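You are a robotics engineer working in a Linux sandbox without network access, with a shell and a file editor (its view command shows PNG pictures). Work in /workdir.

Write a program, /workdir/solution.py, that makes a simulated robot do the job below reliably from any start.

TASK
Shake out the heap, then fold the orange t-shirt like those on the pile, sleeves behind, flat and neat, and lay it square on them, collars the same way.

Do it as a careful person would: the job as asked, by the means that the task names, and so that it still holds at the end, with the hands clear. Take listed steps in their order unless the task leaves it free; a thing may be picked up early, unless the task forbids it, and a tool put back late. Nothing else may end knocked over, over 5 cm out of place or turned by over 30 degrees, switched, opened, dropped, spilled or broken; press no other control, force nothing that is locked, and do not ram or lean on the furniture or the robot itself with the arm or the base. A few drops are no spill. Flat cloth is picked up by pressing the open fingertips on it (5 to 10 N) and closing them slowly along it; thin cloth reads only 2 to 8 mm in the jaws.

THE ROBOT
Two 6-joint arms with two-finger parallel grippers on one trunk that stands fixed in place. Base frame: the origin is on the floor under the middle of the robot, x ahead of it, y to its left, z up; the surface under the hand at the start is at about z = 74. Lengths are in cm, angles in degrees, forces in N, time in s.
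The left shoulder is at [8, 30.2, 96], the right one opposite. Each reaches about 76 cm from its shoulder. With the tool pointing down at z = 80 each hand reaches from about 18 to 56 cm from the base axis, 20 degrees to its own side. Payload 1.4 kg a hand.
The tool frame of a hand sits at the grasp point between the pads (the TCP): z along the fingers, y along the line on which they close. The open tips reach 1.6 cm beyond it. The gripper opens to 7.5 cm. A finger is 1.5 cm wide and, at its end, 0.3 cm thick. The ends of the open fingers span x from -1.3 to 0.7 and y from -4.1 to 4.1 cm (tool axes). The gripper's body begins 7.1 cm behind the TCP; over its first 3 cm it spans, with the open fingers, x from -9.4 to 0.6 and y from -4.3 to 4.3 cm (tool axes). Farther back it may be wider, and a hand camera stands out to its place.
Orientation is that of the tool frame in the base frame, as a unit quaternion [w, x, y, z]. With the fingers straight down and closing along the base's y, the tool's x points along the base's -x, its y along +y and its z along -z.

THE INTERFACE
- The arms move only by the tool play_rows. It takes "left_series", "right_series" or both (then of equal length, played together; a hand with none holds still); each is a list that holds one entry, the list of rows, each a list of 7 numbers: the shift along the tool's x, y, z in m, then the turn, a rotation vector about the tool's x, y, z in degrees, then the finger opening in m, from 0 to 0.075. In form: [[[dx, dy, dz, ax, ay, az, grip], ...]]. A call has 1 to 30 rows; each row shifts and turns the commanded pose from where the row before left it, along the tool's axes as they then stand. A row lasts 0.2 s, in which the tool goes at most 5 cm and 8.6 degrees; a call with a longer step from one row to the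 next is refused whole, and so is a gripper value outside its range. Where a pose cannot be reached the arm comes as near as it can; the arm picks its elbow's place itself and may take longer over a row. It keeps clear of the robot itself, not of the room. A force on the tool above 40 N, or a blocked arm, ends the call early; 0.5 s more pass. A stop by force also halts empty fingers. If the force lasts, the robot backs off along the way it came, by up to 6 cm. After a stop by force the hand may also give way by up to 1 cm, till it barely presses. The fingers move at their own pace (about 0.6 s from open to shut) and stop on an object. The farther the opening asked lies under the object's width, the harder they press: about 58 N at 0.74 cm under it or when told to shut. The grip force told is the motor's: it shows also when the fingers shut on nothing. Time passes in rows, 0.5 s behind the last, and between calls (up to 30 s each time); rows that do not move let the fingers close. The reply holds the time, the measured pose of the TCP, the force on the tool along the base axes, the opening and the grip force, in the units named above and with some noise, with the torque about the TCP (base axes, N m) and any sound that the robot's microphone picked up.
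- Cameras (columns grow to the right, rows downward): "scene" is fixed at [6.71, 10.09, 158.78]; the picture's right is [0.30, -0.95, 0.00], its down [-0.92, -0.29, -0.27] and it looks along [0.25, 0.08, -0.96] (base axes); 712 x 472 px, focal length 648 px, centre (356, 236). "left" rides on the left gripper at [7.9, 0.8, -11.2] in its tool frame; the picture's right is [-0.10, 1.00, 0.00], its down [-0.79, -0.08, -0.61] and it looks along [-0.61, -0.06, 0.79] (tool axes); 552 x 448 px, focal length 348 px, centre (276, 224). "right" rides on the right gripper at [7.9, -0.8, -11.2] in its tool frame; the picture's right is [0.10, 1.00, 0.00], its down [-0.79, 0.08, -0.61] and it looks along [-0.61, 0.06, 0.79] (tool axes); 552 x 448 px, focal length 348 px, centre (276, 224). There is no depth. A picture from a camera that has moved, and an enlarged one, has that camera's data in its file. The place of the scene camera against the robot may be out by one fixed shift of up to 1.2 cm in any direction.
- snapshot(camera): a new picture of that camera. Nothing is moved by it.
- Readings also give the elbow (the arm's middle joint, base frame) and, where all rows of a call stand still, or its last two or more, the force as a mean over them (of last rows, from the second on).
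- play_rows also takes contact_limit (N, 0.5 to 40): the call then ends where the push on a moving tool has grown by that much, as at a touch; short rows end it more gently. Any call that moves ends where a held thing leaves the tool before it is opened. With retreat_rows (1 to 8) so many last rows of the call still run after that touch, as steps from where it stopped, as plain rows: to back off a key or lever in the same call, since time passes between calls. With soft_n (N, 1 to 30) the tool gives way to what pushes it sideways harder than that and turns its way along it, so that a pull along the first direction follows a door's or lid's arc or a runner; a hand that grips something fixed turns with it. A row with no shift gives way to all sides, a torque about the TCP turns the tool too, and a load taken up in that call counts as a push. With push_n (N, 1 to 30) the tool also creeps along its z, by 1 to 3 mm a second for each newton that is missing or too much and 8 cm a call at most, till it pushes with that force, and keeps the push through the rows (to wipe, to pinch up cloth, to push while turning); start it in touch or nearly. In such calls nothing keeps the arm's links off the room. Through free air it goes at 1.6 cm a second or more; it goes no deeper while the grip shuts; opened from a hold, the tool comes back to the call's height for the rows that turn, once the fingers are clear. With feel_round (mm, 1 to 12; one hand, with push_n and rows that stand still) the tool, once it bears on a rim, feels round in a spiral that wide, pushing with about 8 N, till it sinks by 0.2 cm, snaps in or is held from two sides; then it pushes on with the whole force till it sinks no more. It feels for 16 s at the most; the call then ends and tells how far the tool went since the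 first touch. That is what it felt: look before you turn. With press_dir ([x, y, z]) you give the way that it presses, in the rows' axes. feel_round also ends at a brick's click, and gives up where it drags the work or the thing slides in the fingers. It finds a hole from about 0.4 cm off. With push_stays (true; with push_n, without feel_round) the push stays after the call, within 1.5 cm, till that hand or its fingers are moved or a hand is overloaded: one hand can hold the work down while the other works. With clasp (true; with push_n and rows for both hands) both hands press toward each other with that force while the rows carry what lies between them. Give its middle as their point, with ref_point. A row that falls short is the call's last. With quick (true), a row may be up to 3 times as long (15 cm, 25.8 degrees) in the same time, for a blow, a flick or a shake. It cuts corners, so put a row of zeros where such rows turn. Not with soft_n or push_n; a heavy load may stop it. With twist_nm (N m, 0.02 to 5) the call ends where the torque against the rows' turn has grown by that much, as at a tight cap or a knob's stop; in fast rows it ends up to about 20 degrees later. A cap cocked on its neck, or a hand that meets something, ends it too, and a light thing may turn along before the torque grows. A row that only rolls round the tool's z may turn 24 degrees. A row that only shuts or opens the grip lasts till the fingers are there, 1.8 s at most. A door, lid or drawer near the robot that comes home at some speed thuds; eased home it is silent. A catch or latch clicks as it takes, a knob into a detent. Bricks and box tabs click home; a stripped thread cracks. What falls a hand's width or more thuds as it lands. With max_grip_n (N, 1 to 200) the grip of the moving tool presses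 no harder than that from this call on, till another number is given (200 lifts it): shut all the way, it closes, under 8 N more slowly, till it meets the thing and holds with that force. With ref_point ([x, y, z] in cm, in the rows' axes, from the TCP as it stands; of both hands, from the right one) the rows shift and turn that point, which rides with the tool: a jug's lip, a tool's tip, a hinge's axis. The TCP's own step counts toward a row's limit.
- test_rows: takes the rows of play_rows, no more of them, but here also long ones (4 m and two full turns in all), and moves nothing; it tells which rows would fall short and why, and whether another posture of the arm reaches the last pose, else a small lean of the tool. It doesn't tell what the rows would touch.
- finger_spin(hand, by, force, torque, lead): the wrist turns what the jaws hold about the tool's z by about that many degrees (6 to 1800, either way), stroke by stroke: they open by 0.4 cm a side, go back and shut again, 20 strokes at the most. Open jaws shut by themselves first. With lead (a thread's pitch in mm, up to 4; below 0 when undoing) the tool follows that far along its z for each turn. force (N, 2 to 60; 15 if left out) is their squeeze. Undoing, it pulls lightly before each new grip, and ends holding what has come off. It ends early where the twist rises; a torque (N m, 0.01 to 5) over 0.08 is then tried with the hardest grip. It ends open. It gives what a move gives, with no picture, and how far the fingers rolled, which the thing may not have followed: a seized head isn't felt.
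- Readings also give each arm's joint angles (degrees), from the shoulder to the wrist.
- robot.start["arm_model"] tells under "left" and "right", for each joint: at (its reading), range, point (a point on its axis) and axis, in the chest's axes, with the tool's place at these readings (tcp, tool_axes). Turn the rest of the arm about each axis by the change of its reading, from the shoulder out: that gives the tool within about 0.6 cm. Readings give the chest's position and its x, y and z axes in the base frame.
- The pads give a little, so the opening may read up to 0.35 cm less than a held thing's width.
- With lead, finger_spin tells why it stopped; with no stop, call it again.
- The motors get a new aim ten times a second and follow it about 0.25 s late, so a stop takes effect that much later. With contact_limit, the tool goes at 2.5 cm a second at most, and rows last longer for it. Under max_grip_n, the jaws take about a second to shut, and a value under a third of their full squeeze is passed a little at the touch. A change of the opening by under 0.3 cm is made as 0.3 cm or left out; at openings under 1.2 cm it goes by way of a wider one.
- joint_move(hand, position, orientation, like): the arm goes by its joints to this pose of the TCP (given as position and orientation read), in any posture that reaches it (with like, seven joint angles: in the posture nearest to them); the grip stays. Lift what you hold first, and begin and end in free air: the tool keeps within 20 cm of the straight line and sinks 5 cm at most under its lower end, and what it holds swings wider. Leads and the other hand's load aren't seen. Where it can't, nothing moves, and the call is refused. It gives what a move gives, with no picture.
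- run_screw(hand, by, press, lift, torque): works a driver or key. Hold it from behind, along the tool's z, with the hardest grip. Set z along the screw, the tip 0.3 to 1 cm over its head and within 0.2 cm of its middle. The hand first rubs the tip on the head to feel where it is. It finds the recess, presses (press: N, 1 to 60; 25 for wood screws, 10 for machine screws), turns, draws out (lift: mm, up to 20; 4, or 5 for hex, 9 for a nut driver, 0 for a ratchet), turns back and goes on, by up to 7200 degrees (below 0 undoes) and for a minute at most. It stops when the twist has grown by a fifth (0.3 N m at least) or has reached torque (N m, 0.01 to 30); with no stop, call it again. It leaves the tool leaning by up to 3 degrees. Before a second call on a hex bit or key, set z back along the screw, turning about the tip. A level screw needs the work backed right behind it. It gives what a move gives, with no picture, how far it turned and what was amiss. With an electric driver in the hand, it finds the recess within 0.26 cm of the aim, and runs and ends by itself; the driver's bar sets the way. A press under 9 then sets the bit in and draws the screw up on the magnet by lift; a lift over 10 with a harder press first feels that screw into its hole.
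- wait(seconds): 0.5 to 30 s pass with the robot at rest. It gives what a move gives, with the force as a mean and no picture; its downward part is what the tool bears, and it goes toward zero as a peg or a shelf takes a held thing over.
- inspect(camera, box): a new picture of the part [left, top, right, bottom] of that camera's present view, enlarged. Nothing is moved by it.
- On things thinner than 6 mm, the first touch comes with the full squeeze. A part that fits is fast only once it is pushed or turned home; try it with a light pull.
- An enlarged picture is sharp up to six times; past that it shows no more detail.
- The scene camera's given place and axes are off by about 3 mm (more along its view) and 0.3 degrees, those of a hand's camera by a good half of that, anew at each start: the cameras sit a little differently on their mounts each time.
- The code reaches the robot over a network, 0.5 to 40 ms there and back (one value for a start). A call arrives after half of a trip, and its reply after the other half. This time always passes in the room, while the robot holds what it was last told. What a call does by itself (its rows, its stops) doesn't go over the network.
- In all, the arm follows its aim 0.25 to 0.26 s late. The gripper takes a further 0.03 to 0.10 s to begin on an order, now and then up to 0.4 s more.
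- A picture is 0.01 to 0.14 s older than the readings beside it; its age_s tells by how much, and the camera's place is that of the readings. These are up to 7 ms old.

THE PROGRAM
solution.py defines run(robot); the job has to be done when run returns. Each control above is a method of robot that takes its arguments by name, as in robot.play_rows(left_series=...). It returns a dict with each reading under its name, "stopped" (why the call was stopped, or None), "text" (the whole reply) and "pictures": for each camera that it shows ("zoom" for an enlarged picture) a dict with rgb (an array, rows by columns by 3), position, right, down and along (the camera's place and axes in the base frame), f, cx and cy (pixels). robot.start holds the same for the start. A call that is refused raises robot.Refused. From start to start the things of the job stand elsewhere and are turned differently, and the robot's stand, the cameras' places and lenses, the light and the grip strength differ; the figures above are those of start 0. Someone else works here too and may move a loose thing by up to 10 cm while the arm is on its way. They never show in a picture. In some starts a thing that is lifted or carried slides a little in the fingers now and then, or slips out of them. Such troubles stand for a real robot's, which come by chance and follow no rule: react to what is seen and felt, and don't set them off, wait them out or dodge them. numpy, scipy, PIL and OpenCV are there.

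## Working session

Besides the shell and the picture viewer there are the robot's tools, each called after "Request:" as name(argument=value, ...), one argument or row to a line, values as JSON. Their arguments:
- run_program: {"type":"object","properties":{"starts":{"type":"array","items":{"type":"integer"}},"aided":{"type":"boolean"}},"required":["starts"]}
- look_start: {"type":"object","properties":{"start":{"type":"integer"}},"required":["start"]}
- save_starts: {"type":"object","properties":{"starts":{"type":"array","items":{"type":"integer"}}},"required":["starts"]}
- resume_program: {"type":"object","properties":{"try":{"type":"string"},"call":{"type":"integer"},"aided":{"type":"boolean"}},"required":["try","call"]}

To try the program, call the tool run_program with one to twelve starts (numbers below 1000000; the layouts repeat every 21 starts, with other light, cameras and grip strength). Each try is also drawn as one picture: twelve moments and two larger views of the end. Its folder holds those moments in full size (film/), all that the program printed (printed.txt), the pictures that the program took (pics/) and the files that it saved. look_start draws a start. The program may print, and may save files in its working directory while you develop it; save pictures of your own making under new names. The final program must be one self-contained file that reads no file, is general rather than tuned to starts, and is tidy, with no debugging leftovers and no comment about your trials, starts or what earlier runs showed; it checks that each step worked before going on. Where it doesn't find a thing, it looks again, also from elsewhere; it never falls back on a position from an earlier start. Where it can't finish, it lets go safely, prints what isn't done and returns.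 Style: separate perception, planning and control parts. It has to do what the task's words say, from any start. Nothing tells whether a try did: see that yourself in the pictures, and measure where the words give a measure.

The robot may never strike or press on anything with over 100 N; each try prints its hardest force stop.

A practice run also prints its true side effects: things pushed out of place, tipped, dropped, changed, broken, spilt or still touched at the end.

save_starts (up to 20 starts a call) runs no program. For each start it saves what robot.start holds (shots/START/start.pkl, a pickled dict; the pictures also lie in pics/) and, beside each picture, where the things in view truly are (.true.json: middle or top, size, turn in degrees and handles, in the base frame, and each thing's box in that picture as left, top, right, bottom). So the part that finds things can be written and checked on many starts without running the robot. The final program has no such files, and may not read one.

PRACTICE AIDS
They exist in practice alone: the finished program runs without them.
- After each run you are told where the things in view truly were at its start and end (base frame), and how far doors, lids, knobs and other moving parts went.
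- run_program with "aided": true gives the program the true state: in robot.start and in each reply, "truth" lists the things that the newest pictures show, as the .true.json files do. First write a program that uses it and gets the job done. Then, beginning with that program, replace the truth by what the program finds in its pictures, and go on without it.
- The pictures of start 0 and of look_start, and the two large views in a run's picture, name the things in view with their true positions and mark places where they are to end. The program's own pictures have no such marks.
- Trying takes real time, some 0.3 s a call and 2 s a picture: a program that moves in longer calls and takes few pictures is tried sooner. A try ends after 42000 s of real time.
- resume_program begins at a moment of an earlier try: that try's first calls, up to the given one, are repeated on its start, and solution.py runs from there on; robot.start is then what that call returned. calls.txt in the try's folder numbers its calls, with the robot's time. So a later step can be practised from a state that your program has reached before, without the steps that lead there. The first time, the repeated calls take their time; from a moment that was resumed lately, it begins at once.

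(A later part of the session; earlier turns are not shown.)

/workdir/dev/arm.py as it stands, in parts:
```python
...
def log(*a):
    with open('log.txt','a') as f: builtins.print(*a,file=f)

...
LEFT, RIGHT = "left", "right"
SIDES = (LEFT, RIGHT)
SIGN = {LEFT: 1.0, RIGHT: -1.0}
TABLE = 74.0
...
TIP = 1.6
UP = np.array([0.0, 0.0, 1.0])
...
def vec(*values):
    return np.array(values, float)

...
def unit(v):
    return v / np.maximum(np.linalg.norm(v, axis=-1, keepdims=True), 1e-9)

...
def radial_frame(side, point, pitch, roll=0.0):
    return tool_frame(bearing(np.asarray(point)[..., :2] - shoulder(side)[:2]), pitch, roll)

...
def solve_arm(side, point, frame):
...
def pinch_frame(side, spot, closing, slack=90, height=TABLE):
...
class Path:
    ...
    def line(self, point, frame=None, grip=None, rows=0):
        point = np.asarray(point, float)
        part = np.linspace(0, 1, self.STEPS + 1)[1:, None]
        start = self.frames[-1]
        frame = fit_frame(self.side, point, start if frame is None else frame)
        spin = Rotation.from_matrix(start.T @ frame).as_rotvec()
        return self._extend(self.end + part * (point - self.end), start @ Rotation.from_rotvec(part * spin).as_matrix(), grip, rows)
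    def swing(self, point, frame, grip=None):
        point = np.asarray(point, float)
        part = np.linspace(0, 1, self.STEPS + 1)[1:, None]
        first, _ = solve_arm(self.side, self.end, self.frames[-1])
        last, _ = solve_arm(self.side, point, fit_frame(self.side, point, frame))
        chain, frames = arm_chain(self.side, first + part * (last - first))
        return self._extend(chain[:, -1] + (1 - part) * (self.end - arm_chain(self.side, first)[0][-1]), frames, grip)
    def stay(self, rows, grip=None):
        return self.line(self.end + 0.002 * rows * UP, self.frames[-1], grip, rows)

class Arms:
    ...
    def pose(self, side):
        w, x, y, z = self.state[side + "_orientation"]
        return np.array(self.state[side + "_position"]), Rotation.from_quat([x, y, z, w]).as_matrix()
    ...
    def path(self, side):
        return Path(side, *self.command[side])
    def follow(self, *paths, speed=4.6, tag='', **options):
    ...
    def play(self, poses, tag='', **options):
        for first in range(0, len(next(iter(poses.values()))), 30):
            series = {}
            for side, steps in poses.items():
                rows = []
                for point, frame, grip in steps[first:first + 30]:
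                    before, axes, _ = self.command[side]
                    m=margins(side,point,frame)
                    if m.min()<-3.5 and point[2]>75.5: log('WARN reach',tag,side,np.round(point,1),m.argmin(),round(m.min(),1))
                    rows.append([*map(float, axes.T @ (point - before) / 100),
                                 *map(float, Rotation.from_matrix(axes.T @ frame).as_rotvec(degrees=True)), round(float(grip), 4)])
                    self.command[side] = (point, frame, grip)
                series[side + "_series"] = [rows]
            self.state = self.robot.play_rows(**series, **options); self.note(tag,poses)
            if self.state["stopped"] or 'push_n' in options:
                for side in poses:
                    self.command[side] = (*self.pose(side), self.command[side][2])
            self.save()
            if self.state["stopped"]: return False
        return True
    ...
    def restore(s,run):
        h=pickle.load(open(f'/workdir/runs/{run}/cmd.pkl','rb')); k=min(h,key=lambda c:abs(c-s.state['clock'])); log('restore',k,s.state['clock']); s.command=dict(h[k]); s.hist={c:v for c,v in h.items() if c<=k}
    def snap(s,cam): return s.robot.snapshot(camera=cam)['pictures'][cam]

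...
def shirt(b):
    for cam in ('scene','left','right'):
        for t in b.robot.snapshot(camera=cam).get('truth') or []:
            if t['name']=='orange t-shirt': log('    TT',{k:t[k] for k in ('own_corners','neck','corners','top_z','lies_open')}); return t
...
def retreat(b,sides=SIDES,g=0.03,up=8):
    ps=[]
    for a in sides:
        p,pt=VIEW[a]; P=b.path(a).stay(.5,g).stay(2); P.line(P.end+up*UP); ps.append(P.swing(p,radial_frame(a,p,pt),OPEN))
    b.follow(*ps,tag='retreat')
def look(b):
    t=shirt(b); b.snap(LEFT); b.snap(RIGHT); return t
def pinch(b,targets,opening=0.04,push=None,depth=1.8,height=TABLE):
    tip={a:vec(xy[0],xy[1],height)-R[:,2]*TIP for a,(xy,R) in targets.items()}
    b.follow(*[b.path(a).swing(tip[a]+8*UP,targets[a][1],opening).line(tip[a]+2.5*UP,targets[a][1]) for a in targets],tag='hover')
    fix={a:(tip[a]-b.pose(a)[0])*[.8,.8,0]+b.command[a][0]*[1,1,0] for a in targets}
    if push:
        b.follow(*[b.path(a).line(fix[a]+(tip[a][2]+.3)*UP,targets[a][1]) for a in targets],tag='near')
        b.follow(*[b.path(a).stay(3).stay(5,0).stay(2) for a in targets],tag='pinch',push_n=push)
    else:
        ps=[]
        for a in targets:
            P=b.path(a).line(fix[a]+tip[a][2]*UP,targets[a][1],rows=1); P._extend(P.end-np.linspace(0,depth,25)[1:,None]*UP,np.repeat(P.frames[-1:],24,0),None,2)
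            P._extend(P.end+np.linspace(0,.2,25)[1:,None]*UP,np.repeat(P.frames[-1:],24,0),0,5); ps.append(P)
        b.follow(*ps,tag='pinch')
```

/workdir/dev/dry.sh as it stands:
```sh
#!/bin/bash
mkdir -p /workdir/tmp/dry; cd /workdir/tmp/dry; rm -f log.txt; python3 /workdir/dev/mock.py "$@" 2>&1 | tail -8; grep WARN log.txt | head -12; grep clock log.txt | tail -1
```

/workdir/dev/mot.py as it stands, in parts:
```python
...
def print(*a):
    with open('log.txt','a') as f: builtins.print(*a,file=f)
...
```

View /workdir/tmp/m.png

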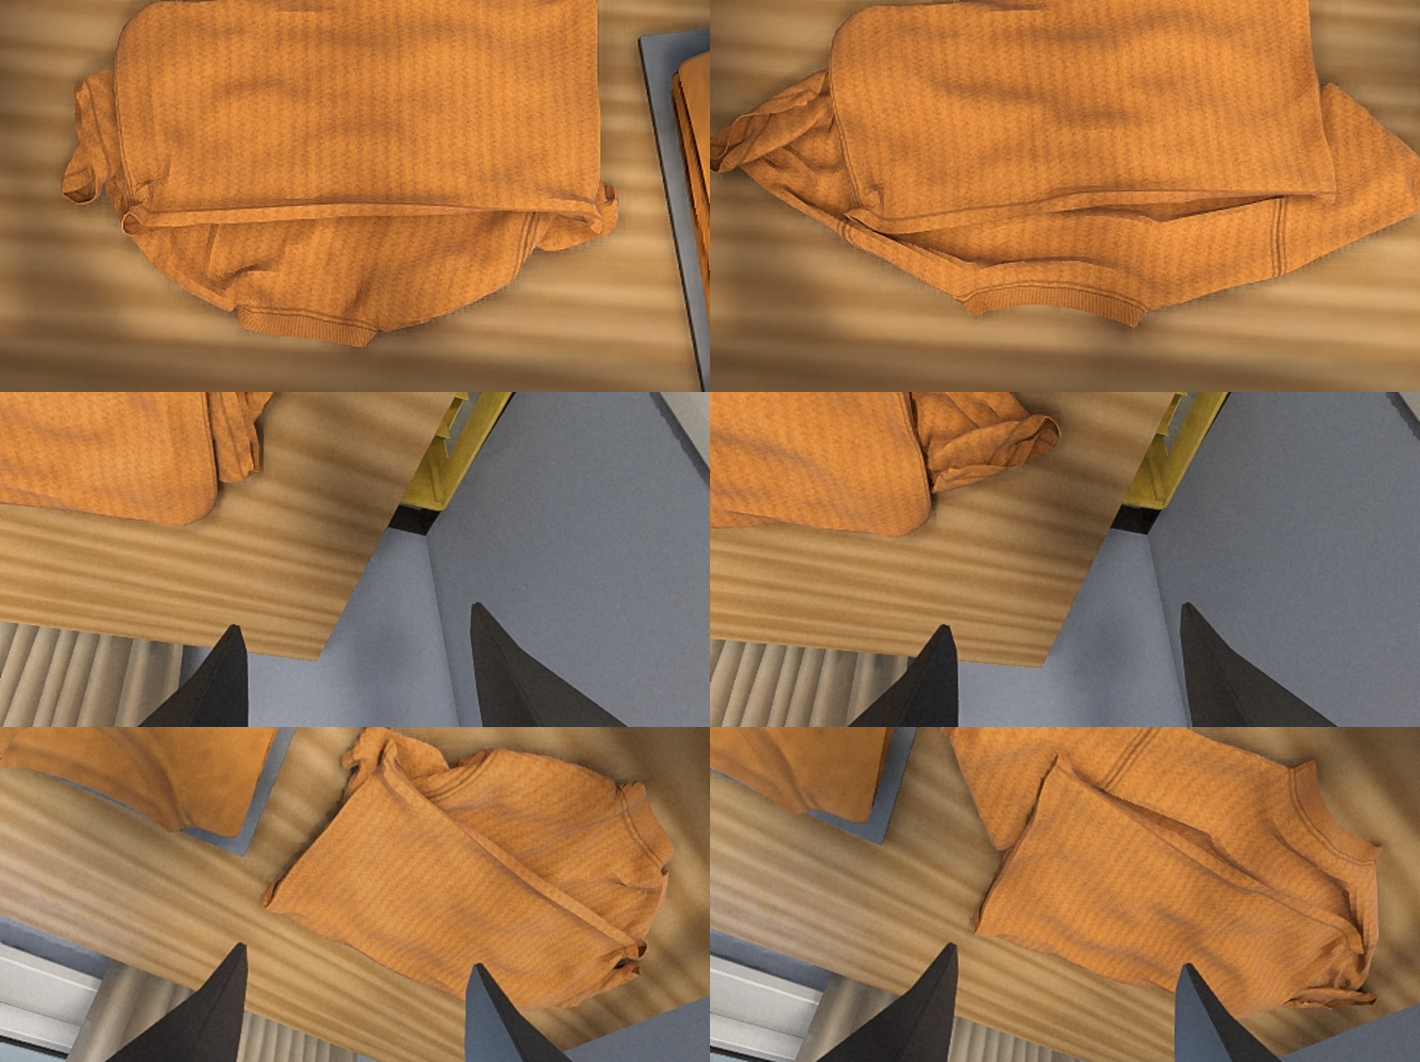

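```bash
cd /workdir
grep -n . runs/011_start13/calls.txt | sed -n 19,34p
python3 - <<'E'
import re
s=open('/workdir/dev/arm.py').read()
i=s.index('def pinch(b,targets')
s=s[:i]+'''def resync(b,sides=SIDES):
    for a in sides: b.command[a]=(*b.pose(a),b.command[a][2])
def pinch(b,targets,opening=0.04,push=7,height=TABLE):
    tip={a:vec(xy[0],xy[1],height)-R[:,2]*TIP for a,(xy,R) in targets.items()}
    b.follow(*[b.path(a).swing(tip[a]+9*UP,targets[a][1],opening).line(tip[a]+3.5*UP,targets[a][1]) for a in targets],tag='hover')
    resync(b,targets)
    b.follow(*[b.path(a).line(tip[a]+.2*UP,targets[a][1]) for a in targets],tag='near')
    if not b.follow(*[b.path(a).stay(2).stay(4,0).stay(1) for a in targets],tag='pinch',push_n=push):
        b.follow(*[b.path(a).stay(2,0).stay(1) for a in targets],tag='pinch2',push_n=push)
    for a in targets: b.command[a]=(b.command[a][0]-1.3*UP,*b.command[a][1:])
def grab(b,pts,slack=90,**kw):
    tg={a:(p[:2],pinch_frame(a,p[:2],p[2],slack)) for a,p in pts.items()}
    for a,v in tg.items():
        if v[1] is None: log('NO FRAME',a,v[0])
    tg={a:v for a,v in tg.items() if v[1] is not None}
    if tg: pinch(b,tg,**kw)
    return tg
def hang_pitch(z): return np.interp(z,[90,105,120,135,150],[90,70,45,10,-20])
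def carry(b,ways,tag,keep=False,stay=0,**kw):
    "ways: side -> list of points; keep: keep the orientation, else turn with the arm"
    ps=[]
    for a,pts in ways.items():
        P=b.path(a); p0,R0,_=b.command[a]; roll=solve_arm(a,p0,R0)[0][5]*-SIGN[a]
        for p in pts:
            p=np.array(p,float); P.line(p,R0 if keep else radial_frame(a,p,hang_pitch(p[2]),roll))
        ps.append(P.stay(stay) if stay else P)
    return b.follow(*ps,tag=tag,**kw)
'''
s=s.replace("m.min()<-3.5 and point[2]>75.5","m.min()<-3.5 and point[2]>76")
open('/workdir/dev/arm.py','w').write(s)
E
cat > solution.py <<'E'
import sys; sys.path.insert(0,'/workdir/dev')
from arm import *
import arm
L,R=LEFT,RIGHT
def run(robot):
    b=Arms(robot); b.restore('011_start13'); resync(b)
    def pair(pts,half,yc): return {a:[(x,yc+SIGN[a]*half,z) for x,z in pts] for a in SIDES}
    carry(b,pair([(44,90),(42,134)],33.5,13),'lift')
    carry(b,pair([(42,135)],35.5,13),'stretch'); b.snap('scene')
    carry(b,pair([(42,145),(42,133),(42,145),(42,134)],35,13),'shake',quick=True,speed=11); b.snap('scene')
    carry(b,pair([(60,130),(58,122),(30,94)],34.5,13),'lay'); shirt(b)
    carry(b,{L:[(28,42,86),(30,36,78)],R:[(28,-8,88),(29,6,78)]},'drop')
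    retreat(b); t=look(b)
    h=min(t['own_corners'][:2],key=lambda c:c[1]); s=min(t['own_corners'][2:],key=lambda c:c[1])
    grab(b,{L:(s[0],s[1],90),R:(h[0]-1,h[1]+1,90)})
    carry(b,{L:[(s[0]+3,s[1]+5,90),(42,35,120),(48,43,145)],R:[(h[0],h[1],88),(55,-9,110),(48,-8,134)]},'lift2',stay=2); shirt(b)
    carry(b,{L:[(63,43,144),(62,43,133),(43,43,113),(25,43,95)],R:[(63,-8,133),(62,-8,121),(43,-8,102),(25,-8,84)]},'lay2',speed=3.5); t=shirt(b)
    far=max(t['own_corners'][:2],key=lambda c:c[0]); xn=far[0]-37; log('near line',xn)
    carry(b,{L:[(xn+9,43,89),(xn+19,43,78.5)],R:[(xn+4,-8,82),(xn+8.5,-8,77.5)]},'nearfold',speed=3)
    arm.VIEW={L:(vec(28,56,110),65),R:(vec(33,-22,110),68)}
    retreat(b); t=look(b)
    h=np.array(max(t['own_corners'][:2],key=lambda c:c[0])); s=np.array(max(t['own_corners'][2:],key=lambda c:c[0])); n=np.array(t['neck'])
    while pinch_frame(L,s,90) is None: s=s+unit(n-s)
    tg=grab(b,{L:(s[0],s[1],90),R:(h[0]-1,h[1]+1,90)}); h=h+[-1,1,0]
    xf=xn+28
    ways={}
    for a,p in ((L,s),(R,h)):
        r=p[0]-xf; ways[a]=[(xf+r*np.cos(th),p[1]+SIGN[a]*1.0,76+th/np.pi*2+.85*r*np.sin(th)) for th in np.linspace(0,np.pi,7)[1:]]
    carry(b,ways,'farfold',speed=3,keep=True)
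    retreat(b); t=look(b)
    yh=np.mean([c[1] for c in t['own_corners'][:2]])
    grab(b,{L:(xf-4,yh+1,90),R:(xn+4,yh+1,90)})
    pts=[(yh,84),(yh,102),(yh+3,102),(yh+16,92),(yh+27,80)]
    carry(b,{L:[(xf-3.5,y,z) for y,z in pts],R:[(xn+3.5,y,z) for y,z in pts]},'cross',speed=3,keep=True)
    retreat(b); t=look(b)
E
export TRUTH="dict(own_corners=[[61,36,75],[60,-8,75],[70,43,74],[30,6,74]],neck=[37,55,74])"
python3 - <<'E'
import pickle,sys
sys.path.insert(0,'/workdir/dev')
h=pickle.load(open('/workdir/runs/011_start13/cmd.pkl','rb')); print(list(h))
E
dev/dry.sh 13
```

```text
19:19 32.2 s play_rows
20:20 38.8 s play_rows
21:21 39.7 s play_rows
22:22 42.6 s play_rows
23:23 42.6 s snapshot
24:24 42.7 s snapshot
25:25 42.7 s snapshot
26:26 45.0 s play_rows
27:27 45.8 s play_rows
28:28 49.7 s play_rows
29:29 51.6 s play_rows
30:30 54.5 s play_rows
31:31 54.5 s snapshot
32:32 54.5 s snapshot
33:33 54.6 s snapshot
34:34 57.3 s play_rows
[32.2, 38.8, 39.7, 42.6, 45.0, 45.8, 49.7, 51.6, 54.5, 57.3, 59.5, 61.4, 65.0]
WARN reach farfold right [57.2 32.1 81.8] 6 -12.2
WARN reach farfold right [58.2 34.3 80.6] 6 -19.5
WARN reach farfold right [58.8 36.  79.8] 6 -25.0
WARN reach farfold right [57.9 36.  80.8] 6 -22.7
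WARN reach farfold right [56.9 36.  81.7] 6 -20.4
WARN reach farfold right [55.9 36.  82.6] 6 -18.1
WARN reach farfold right [54.6 36.  83. ] 6 -15.7
WARN reach farfold right [53.3 36.  83.4] 6 -13.4
WARN reach farfold right [52.1 36.  83.8] 6 -11.0
WARN reach farfold right [50.8 36.  83.6] 6 -8.9
WARN reach farfold right [49.5 36.  83.4] 6 -6.8
WARN reach farfold right [48.2 36.  83.2] 6 -4.8
[retreat] real 0 clock 72.4 | l [ 28.  56. 110.] e[0. 0. 0.] 0d F[-0.2, 0.7, 0.5] gap 7.5 | r [ 33. -22. 110.] e[0. 0. 0.] 0d F[-0.1, 0.0, 0.4] gap 7.5
```

```bash
cd /workdir && export TRUTH="dict(own_corners=[[32,-7,75],[60,-8,75],[70,43,74],[30,6,74]],neck=[37,55,74])"; dev/dry.sh 13; grep -c . tmp/dry/log.txt; grep -v '^    T' tmp/dry/log.txt | cut -c1-60 | tail -32
```

```text
[retreat] real 0 clock 64.1 | l [ 28.  56. 110.] e[0. 0. 0.] 0d F[-0.2, 0.7, 0.5] gap 7.5 | r [ 33. -22. 110.] e[0. 0. 0.] 0d F[-0.1, 0.0, 0.4] gap 7.5
55
restore 32.2 0.0
[lift] real 0 clock 3.7 | l [ 42.   46.5 134. ] e[0. 0. 0.] 
[stretch] real 0 clock 4.4 | l [ 42.   48.5 135. ] e[0. 0. 0
[shake] real 0 clock 5.9 | l [ 42.  48. 134.] e[0. 0. 0.] 0d
[lay] real 0 clock 9.4 | l [30.  47.5 94. ] e[0. 0. 0.] 0d F
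[drop] real 0 clock 11.5 | l [30. 36. 78.] e[0. 0. 0.] 0d F[
[retreat] real 0 clock 14.4 | l [ 30.  42. 110.] e[0. 0. 0.]
[hover] real 0 clock 17.3 | l [30.   6.  79.1] e[0. 0. 0.] 0
[near] real 0 clock 18.0 | l [30.   6.  75.8] e[0. 0. 0.] 0d
[pinch] real 0 clock 19.9 | l [30.   6.  75.8] e[0. 0. 0.] 0
[lift2] real 0 clock 25.6 | l [ 48.  43. 145.] e[0. 0. 0.] 0
[lay2] real 0 clock 30.9 | l [25. 43. 95.] e[0. 0. 0.] 0d F[
near line 23
[nearfold] real 0 clock 33.0 | l [42.  43.  78.5] e[0. 0. 0.
[retreat] real 0 clock 35.7 | l [ 28.  56. 110.] e[0. 0. 0.]
[hover] real 0 clock 38.8 | l [69.  43.  78.7] e[0. 0. 0.] 0
[near] real 0 clock 39.5 | l [69.  43.  75.4] e[0. 0. 0.] 0d
[pinch] real 0 clock 41.4 | l [69.  43.  75.4] e[0. 0. 0.] 0
[farfold] real 0 clock 45.7 | l [32. 44. 78.] e[0. 0. 0.] 0d
[retreat] real 0 clock 48.4 | l [ 28.  56. 110.] e[0. 0. 0.]
[hover] real 0 clock 52.7 | l [46.5 -6.5 79. ] e[0. 0. 0.] 0
[near] real 0 clock 53.4 | l [46.5 -6.5 75.7] e[0. 0. 0.] 0d
[pinch] real 0 clock 55.3 | l [46.5 -6.5 75.7] e[0. 0. 0.] 0
[cross] real 0 clock 60.4 | l [47.5 19.5 80. ] e[0. 0. 0.] 0
[retreat] real 0 clock 64.1 | l [ 28.  56. 110.] e[0. 0. 0.]
```

Request:
resume_program(
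  try="011_start13",
  call=29,
  aided=true,
)

```text
start 13: the program ran to its end; ended at 123 s after 42 calls; force stops 0; side effects: promo pile was pushed out of place; shirt board was pushed out of place; promo pile is still touched; picture: runs/013_start13/film.png
truly, at the start (base frame, cm): orange t-shirt middle [31.6, 22.6, 78.6], its own corners (two of the hem, then the upper outer ends) [[21.8, 26.9, 74.2], [25.0, 25.0, 74.1], [22.0, 18.7, 77.0], [22.1, 20.0, 74.4]], the middle of its top edge [37.4, 20.5, 81.9], 12% lying open; folded orange t-shirt middle [43.3, -32.0, 77.9], turned -79.0 degrees; folded orange t-shirt middle [42.6, -31.5, 76.0], turned -82.0 degrees; shirt board middle [43.1, -31.8, 74.5], turned -81.0 degrees
truly, at the end (base frame, cm): orange t-shirt middle [55.8, 3.4, 75.9], its own corners (two of the hem, then the upper outer ends) [[74.0, -12.5, 74.2], [37.2, -9.1, 74.2], [66.9, -0.3, 76.6], [67.0, 16.1, 77.1]], the middle of its top edge [51.0, 8.5, 76.4], 28% lying open; folded orange t-shirt middle [41.4, -23.2, 77.9], turned -60.0 degrees; shirt board middle [46.1, -37.1, 74.5], turned -86.0 degrees
truly, parts that move: left curtain slides from 0 (shut) to 806 (open) mm: 644.6 at the start, 644.6 to 644.6 on the way, 644.6 at the end
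```

```bash
cd /workdir && cut -c1-215 runs/013_start13/log.txt | grep -v '^    TT'; ls runs/013_start13/pics | grep png | tr '\n' ' '
```

```text
restore 51.6 51.6
[lift] real 34 clock 54.7 | l [ 43.2  46.5 131.5] e[ 1.2 -0.  -2.5] 5d F[-0.1, -1.1, -2.4] gap 0.23 | r [ 41.9 -19.4 132.2] e[-0.1  1.1 -1.8] 4d F[-1.2, -0.1, -1.8] gap 0.19
    T [[40.4, 38.5, 81.4], [42.1, -7.3, 79.6], [43.7, -19.1, 128.9], [44.3, 47.5, 131.4]] neck [43.2, 14.6, 114.7] open 0.15
[stretch] real 8 clock 55.6 | l [ 42.8  48.2 133. ] e[ 0.8 -0.2 -2. ] 5d F[-2.7, -2.7, -6.7] gap 0.21 | r [ 42.2 -20.8 133.1] e[ 0.2  1.7 -1.9] 4d F[1.7, 2.1, 1.9] gap 0.19
    T [[46.5, 39.8, 83.6], [46.3, -6.7, 81.5], [44.1, -20.3, 129.8], [43.8, 49.3, 133.0]] neck [42.9, 15.0, 118.3] open 0.14
[shake] real 14 clock 57.4 | l [ 43.3  48.2 132.9] e[ 1.3  0.2 -1.1] 3d F[3.0, 0.3, 5.2] gap 0.21 | r [ 41.6 -20.7 134.1] e[-0.4  1.3  0.1] 2d F[-1.0, 2.1, -1.6] gap 0.19
    T [[45.8, 38.7, 83.6], [44.7, -7.6, 82.2], [43.5, -20.2, 130.9], [44.3, 49.5, 132.9]] neck [43.2, 14.9, 118.8] open 0.14
[lay] real 25 clock 61.0 | l [30.5 47.6 94.2] e[0.5 0.  0.2] 1d F[1.4, -2.1, 0.4] gap 0.21 | r [ 30.5 -22.   93.3] e[ 0.5 -0.5 -0.7] 1d F[3.2, 1.7, -0.4] gap 0.19
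    T [[71.4, 38.6, 74.2], [63.4, -4.7, 74.3], [29.6, -22.7, 91.1], [30.1, 47.9, 91.7]] neck [28.3, 12.8, 79.5] open 0.65
[drop] real 21 clock 63.2 | l [29.5 36.7 78.4] e[-0.5  0.7  0.4] 2d F[0.1, 1.1, 1.9] gap 0.21 | r [29.3  4.7 77.1] e[ 0.3 -1.3 -0.9] 2d F[-2.7, -5.0, 1.2] gap 0.17
    T [[71.4, 38.6, 74.2], [62.7, -4.7, 74.4], [30.0, 2.4, 74.7], [29.0, 37.7, 76.6]] neck [31.4, 13.4, 74.2] open 0.66
[retreat] real 20 clock 66.3 | l [ 31.1  43.2 109.4] e[ 1.1  1.2 -0.6] 2d F[-0.9, -2.3, -0.6] gap 7.47 | r [ 33.4 -15.4 110. ] e[0.4 0.6 0.1] 2d F[1.8, 1.6, 3.9] gap 7.49
    T [[71.4, 38.6, 74.2], [62.7, -4.7, 74.4], [30.7, 1.2, 75.8], [29.1, 38.8, 77.3]] neck [31.4, 13.5, 74.2] open 0.66
[hover] real 8 clock 70.0 | l [30.   1.8 79.3] e[-0.7  0.6  0.2] 2d F[-1.0, 0.8, 0.8] gap 3.88 | r [60.8 -4.2 79.1] e[ 0.  -0.5  0.3] 3d F[-1.9, -0.7, 2.3] gap 3.88
    T [[71.4, 38.6, 74.2], [62.7, -4.7, 74.4], [30.7, 1.2, 75.8], [29.1, 38.8, 77.3]] neck [31.4, 13.5, 74.2] open 0.66
[near] real 7 clock 70.9 | l [30.3  1.3 76.1] e[-0.4  0.1  0.3] 1d F[-1.4, 3.0, 5.2] gap 3.88 | r [61.7 -3.6 77. ] e[0.9 0.1 1.5] 3d F[-4.1, -1.5, 4.0] gap 3.88
    T [[71.4, 38.6, 74.2], [63.3, -4.5, 74.2], [30.9, 1.2, 74.9], [29.1, 38.8, 77.3]] neck [31.4, 13.4, 74.2] open 0.66
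[pinch] real 111 clock 78.4 | l [30.7  0.6 76. ] e[ 0.  -0.6  0.2] 2d F[-2.1, 2.9, 9.8] gap 0.36 | r [64. -3. 77.] e[3.3 0.7 1.5] 5d F[-11.5, -4.5, 9.0] gap 0.36
    T [[71.4, 38.7, 74.2], [65.3, -3.8, 74.1], [31.2, -0.1, 75.1], [29.2, 38.7, 77.3]] neck [31.4, 13.4, 74.2] open 0.65
[lift2] real 46 clock 82.5 | l [ 40.9  30.7 117.1] e[ -7.1 -12.3 -27.9] 60d F[-3.2, -3.4, -5.9] gap 0.34 | r [ 57.1  -7.2 103.2] e[  9.1   0.8 -30.8] 59d F[-1.2, 1.9, -1.7] gap 0.36
    ! right hand out of reach, approached as far as the arm can: row 17 (row 17: the arm can't take that pose from this posture; short by 0.9 cm and 1.0 degrees)
    T [[76.7, 14.1, 74.2], [55.1, -12.4, 94.5], [41.7, 31.4, 117.5], [38.3, 33.4, 77.3]] neck [40.4, 20.8, 85.9] open 0.29
[lay2] real 31 clock 85.6 | l [ 23.7  29.8 101.8] e[ -1.3 -13.2   6.8] 30d F[-0.1, -1.9, -3.7] gap 0.34 | r [42.6 -3.8 86.4] e[17.6  4.2  2.3] 61d F[-7.3, -3.1, 0.3] gap 0.36
    ! left hand out of reach, approached as far as the arm can: row 13 (row 13: joint 4 at its end (1 is at the shoulder); short by 0.3 cm and 1.0 degrees)
    T [[76.1, 11.4, 74.2], [42.5, -9.6, 77.0], [24.2, 30.6, 100.7], [39.0, 31.3, 77.2]] neck [36.2, 16.2, 77.3] open 0.39
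near line 39.0
[nearfold] real 44 clock 88.8 | l [48.8 15.2 82.1] e[ -9.2 -27.8   3.6] 30d F[-6.8, 1.6, 0.4] gap 0.34 | r [ 52.1 -20.2  77.9] e[  4.6 -12.2   0.4] 61d F[-9.7, 2.9, 6.8] gap 0.34
    T [[76.0, 11.3, 74.2], [47.7, -16.5, 74.1], [49.6, 15.5, 81.1], [39.0, 31.2, 77.2]] neck [34.8, 13.4, 76.3] open 0.4
[retreat] real 28 clock 91.8 | l [ 48.5  26.3 101.4] e[ 20.5 -29.7  -8.6] 31d F[1.1, -0.8, -0.8] gap 5.04 | r [ 48.2 -25.4  97.9] e[ 15.2  -3.4 -12.1] 69d F[6.6, 1.0, 3.9] gap 5.04
    ! left hand out of reach, approached as far as the arm can: row 9 (row 9: joint 4 at its end (1 is at the shoulder); short by 2.3 cm and 1.0 degrees)
    T [[76.0, 11.3, 74.2], [47.8, -16.0, 74.2], [50.8, 17.1, 76.5], [39.0, 31.2, 77.2]] neck [34.7, 13.4, 76.3] open 0.4
NO FRAME right (np.float64(75.0), np.float64(12.3))
[hover] real 3 clock 92.6 | l [ 48.6  25.8 101.6] e[-2.2  8.7 22.5] 25d F[-5.2, 1.0, -4.1] gap 7.24
    ! left hand out of reach, approached as far as the arm can: row 1 (row 1: joint 4 at its end (1 is at the shoulder); short by 3.0 cm and 4.0 degrees)
    T [[76.0, 11.3, 74.2], [47.8, -16.0, 74.2], [50.8, 17.1, 76.5], [39.0, 31.2, 77.2]] neck [34.7, 13.4, 76.3] open 0.4
[near] real 5 clock 94.3 | l [50.5 17.2 76.5] e[-0.3  0.1  0.7] 1d F[-4.6, 1.6, 1.8] gap 4.03
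    T [[76.0, 11.3, 74.2], [47.8, -16.0, 74.2], [51.6, 16.3, 75.3], [39.0, 31.2, 77.2]] neck [34.8, 13.4, 76.3] open 0.4
[pinch] real 157 clock 106.2 | l [50.8 16.4 76.1] e[-0.  -0.7  0.3] 2d F[-6.9, 2.4, 9.0] gap 0.78
    T [[76.0, 11.3, 74.2], [47.8, -16.0, 74.2], [52.2, 16.2, 75.7], [39.0, 31.2, 77.2]] neck [34.8, 13.4, 76.3] open 0.4
WARN reach farfold right [72.9 10.5 80.5] 6 -5.9
WARN reach farfold right [73.7 11.3 79.9] 6 -9.5
WARN reach farfold right [73.3 11.3 80.3] 6 -8.3
WARN reach farfold right [73.  11.3 80.7] 6 -7.2
WARN reach farfold right [72.  11.3 81.6] 6 -4.1
[farfold] real 60 clock 109.8 | l [51.  16.7 75.9] e[-12.9  -1.4  12.1] 26d F[-10.4, -0.3, 19.1] gap 0.78 | r [ 77.6 -31.7  82.3] e[  9.1 -43.   -1. ] 79d F[-5.2, 0.1, 16.7] gap 7.47
    ! right hand out of reach, approached as far as the arm can: row 13 (row 13: the arm is stretched; short by 1.1 cm and 1.0 degrees)
    T [[76.0, 11.3, 74.2], [47.8, -16.0, 74.2], [52.3, 16.2, 75.5], [39.0, 31.2, 77.2]] neck [34.8, 13.4, 76.3] open 0.4
[farfold] real 30 clock 111.7 | l [52.8 16.5 76.1] e[-27.3  -1.6   6.1] 88d F[-5.8, -0.1, 23.1] gap 0.76 | r [ 77.5 -31.4  82.2] e[ 17.  -42.8   0.8] 87d F[-0.4, 0.2, 12.4] gap 7.45
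    ! left hand out of reach, approached as far as the arm can: row 7 (row 7: the arm can't take that pose from this posture; short by 0.3 cm and 4.0 degrees)
    T [[76.1, 11.3, 74.2], [47.8, -16.0, 74.2], [54.9, 16.3, 75.5], [40.2, 30.9, 77.2]] neck [36.9, 13.4, 76.3] open 0.39
WARN reach farfold left [82.7 18.1 76.4] 6 -6.9
WARN reach farfold left [82.8 18.1 76.8] 6 -7.0
WARN reach farfold left [83.2 18.1 78. ] 6 -7.0
[farfold] real 17 clock 112.8 | l [53.8 16.4 75.8] e[-29.4  -1.7  -2.2] 102d F[-8.3, 2.0, 25.8] gap 0.74 | r [ 77.6 -31.4  82.2] e[ 18.5 -42.7   4.2] 87d F[0.5, 0.4, 11.2] gap 7.45
    ! right hand out of reach, approached as far as the arm can: row 2 (row 2: the arm is stretched; short by 0.4 cm and 1.0 degrees)
    T [[76.1, 11.3, 74.2], [47.8, -16.0, 74.2], [55.4, 16.1, 75.7], [40.9, 30.9, 77.2]] neck [37.4, 13.5, 76.3] open 0.38
WARN reach retreat left [83.2 18.1 78. ] 6 -7.0
WARN reach retreat left [83.2 18.1 78. ] 6 -7.0
WARN reach retreat left [83.2 18.1 78.1] 6 -6.9
WARN reach retreat left [83.2 18.1 78.6] 6 -6.6
WARN reach retreat left [83.2 18.1 79.3] 6 -6.1
WARN reach retreat left [83.2 18.1 83.8] 6 -3.8
[retreat] real 26 clock 114.8 | l [58.6 12.9 76. ] e[ 30.6 -43.1 -34. ] 47d F[-3.2, 3.0, 18.4] gap 2.93 | r [ 74.5 -32.7  81.1] e[ 41.5 -10.7 -28.9] 94d F[8.9, 0.5, 4.1] gap 2.96
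    ! left hand out of reach, approached as far as the arm can: row 6 (row 6: the arm can't take that pose from this posture; short by 1.2 cm and 0.0 degrees)
    T [[76.3, 11.3, 74.2], [47.8, -16.0, 74.2], [61.6, 12.8, 75.6], [49.5, 28.7, 77.3]] neck [43.5, 12.1, 76.3] open 0.33
[hover] real 18 clock 116.1 | l [59.2 13.6 75.6] e[-2.8 14.9 -3.1] 26d F[-1.2, 4.4, 17.7] gap 7.24 | r [ 75.7 -33.9  82.7] e[ 32.7 -32.5   3.6] 89d F[-3.6, 0.3, 6.5] gap 7.2
    ! left hand out of reach, approached as far as the arm can: row 1 (row 1: the arm can't take that pose from this posture; short by 4.3 cm and 4.0 degrees)
    ! right hand out of reach, approached as far as the arm can: row 1 (row 1: the arm is stretched; short by 0.4 cm and 0.0 degrees)
    T [[77.0, 9.5, 74.2], [47.8, -16.0, 74.2], [62.5, 10.9, 75.6], [51.8, 27.8, 77.2]] neck [44.5, 11.6, 76.3] open 0.32
[near] real 30 clock 118.7 | l [63.2  2.  75.9] e[1.2 3.2 0.5] 5d F[7.2, -4.3, 0.0] gap 3.9 | r [51.3 -9.9 79.5] e[ 8.3 -8.6  3.7] 25d F[3.5, 3.7, 2.8] gap 3.99
    ! right hand out of reach, approached as far as the arm can: row 10 (row 10: the arm would meet the other arm; short by 1.1 cm and 2.0 degrees)
    ! stops so far: 1
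    ! stopped in row 11 (left hand): the arm was blocked (arm near the other arm); the commanded pose is now the measured one
    T [[74.0, -12.5, 74.2], [37.1, -9.3, 74.2], [66.2, -0.5, 76.0], [65.0, 18.5, 77.2]] neck [50.6, 8.2, 76.4] open 0.29
[pinch] real 19 clock 120.4 | l [63.8  2.1 76.3] e[0.6 0.1 0.3] 1d F[-2.5, 0.4, 2.3] gap 1.9 | r [ 51.8 -10.4  79.4] e[ 0.5 -0.5 -0.1] 1d F[-1.4, 0.9, 4.5] gap 1.99
    ! left hand out of reach, approached as far as the arm can: row 4 (row 4: the arm is stretched; short by 0.0 cm and 0.0 degrees)
    ! stops so far: 1
    T [[74.0, -12.5, 74.2], [37.2, -9.2, 74.2], [67.3, 0.8, 75.2], [65.1, 18.3, 77.2]] neck [50.6, 8.3, 76.4] open 0.29
[cross] real 19 clock 122.1 | l [63.2  0.8 78.1] e[ -0.3 -23.9  -1.9] 1d F[-0.9, 1.7, -1.7] gap 0.46 | r [47.4 -5.6 81. ] e[  4.9 -30.2   1. ] 23d F[5.2, 1.9, -0.3] gap 0.0
    ! left hand out of reach, approached as far as the arm can: row 3 (row 3: the arm would meet the other arm; short by 0.6 cm and 0.0 degrees)
    ! stops so far: 1
    T [[74.0, -12.5, 74.2], [37.2, -9.1, 74.2], [66.8, 0.0, 77.1], [66.9, 16.0, 77.1]] neck [51.0, 8.5, 76.4] open 0.28
[retreat] real 13 clock 123.4 | l [62.9  0.6 78.1] e[ 34.9 -55.4 -31.9] 52d F[0.6, -0.2, -2.8] gap 2.94 | r [47.4 -5.4 81.2] e[ 14.4  16.6 -28.8] 41d F[-0.4, -1.3, -2.4] gap 3.0
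    ! left hand out of reach, approached as far as the arm can: row 3 (row 3: the arm would meet the other arm; short by 1.1 cm and 0.0 degrees)
    ! right hand out of reach, approached as far as the arm can: row 3 (row 3: the arm would meet the other arm; short by 1.1 cm and 0.0 degrees)
    ! stops so far: 1
    T [[74.0, -12.5, 74.2], [37.2, -9.1, 74.2], [66.9, -0.3, 76.6], [67.0, 16.1, 77.2]] neck [51.0, 8.5, 76.4] open 0.28
043_scene.png 045_scene.png 047_scene.png 051_scene.png 052_left.png 053_right.png 059_scene.png 061_scene.png 065_scene.png 066_left.png 067_right.png 077_scene.png 078_left.png 079_right.png 086_scene.png 087_left.png 088_right.png 
```

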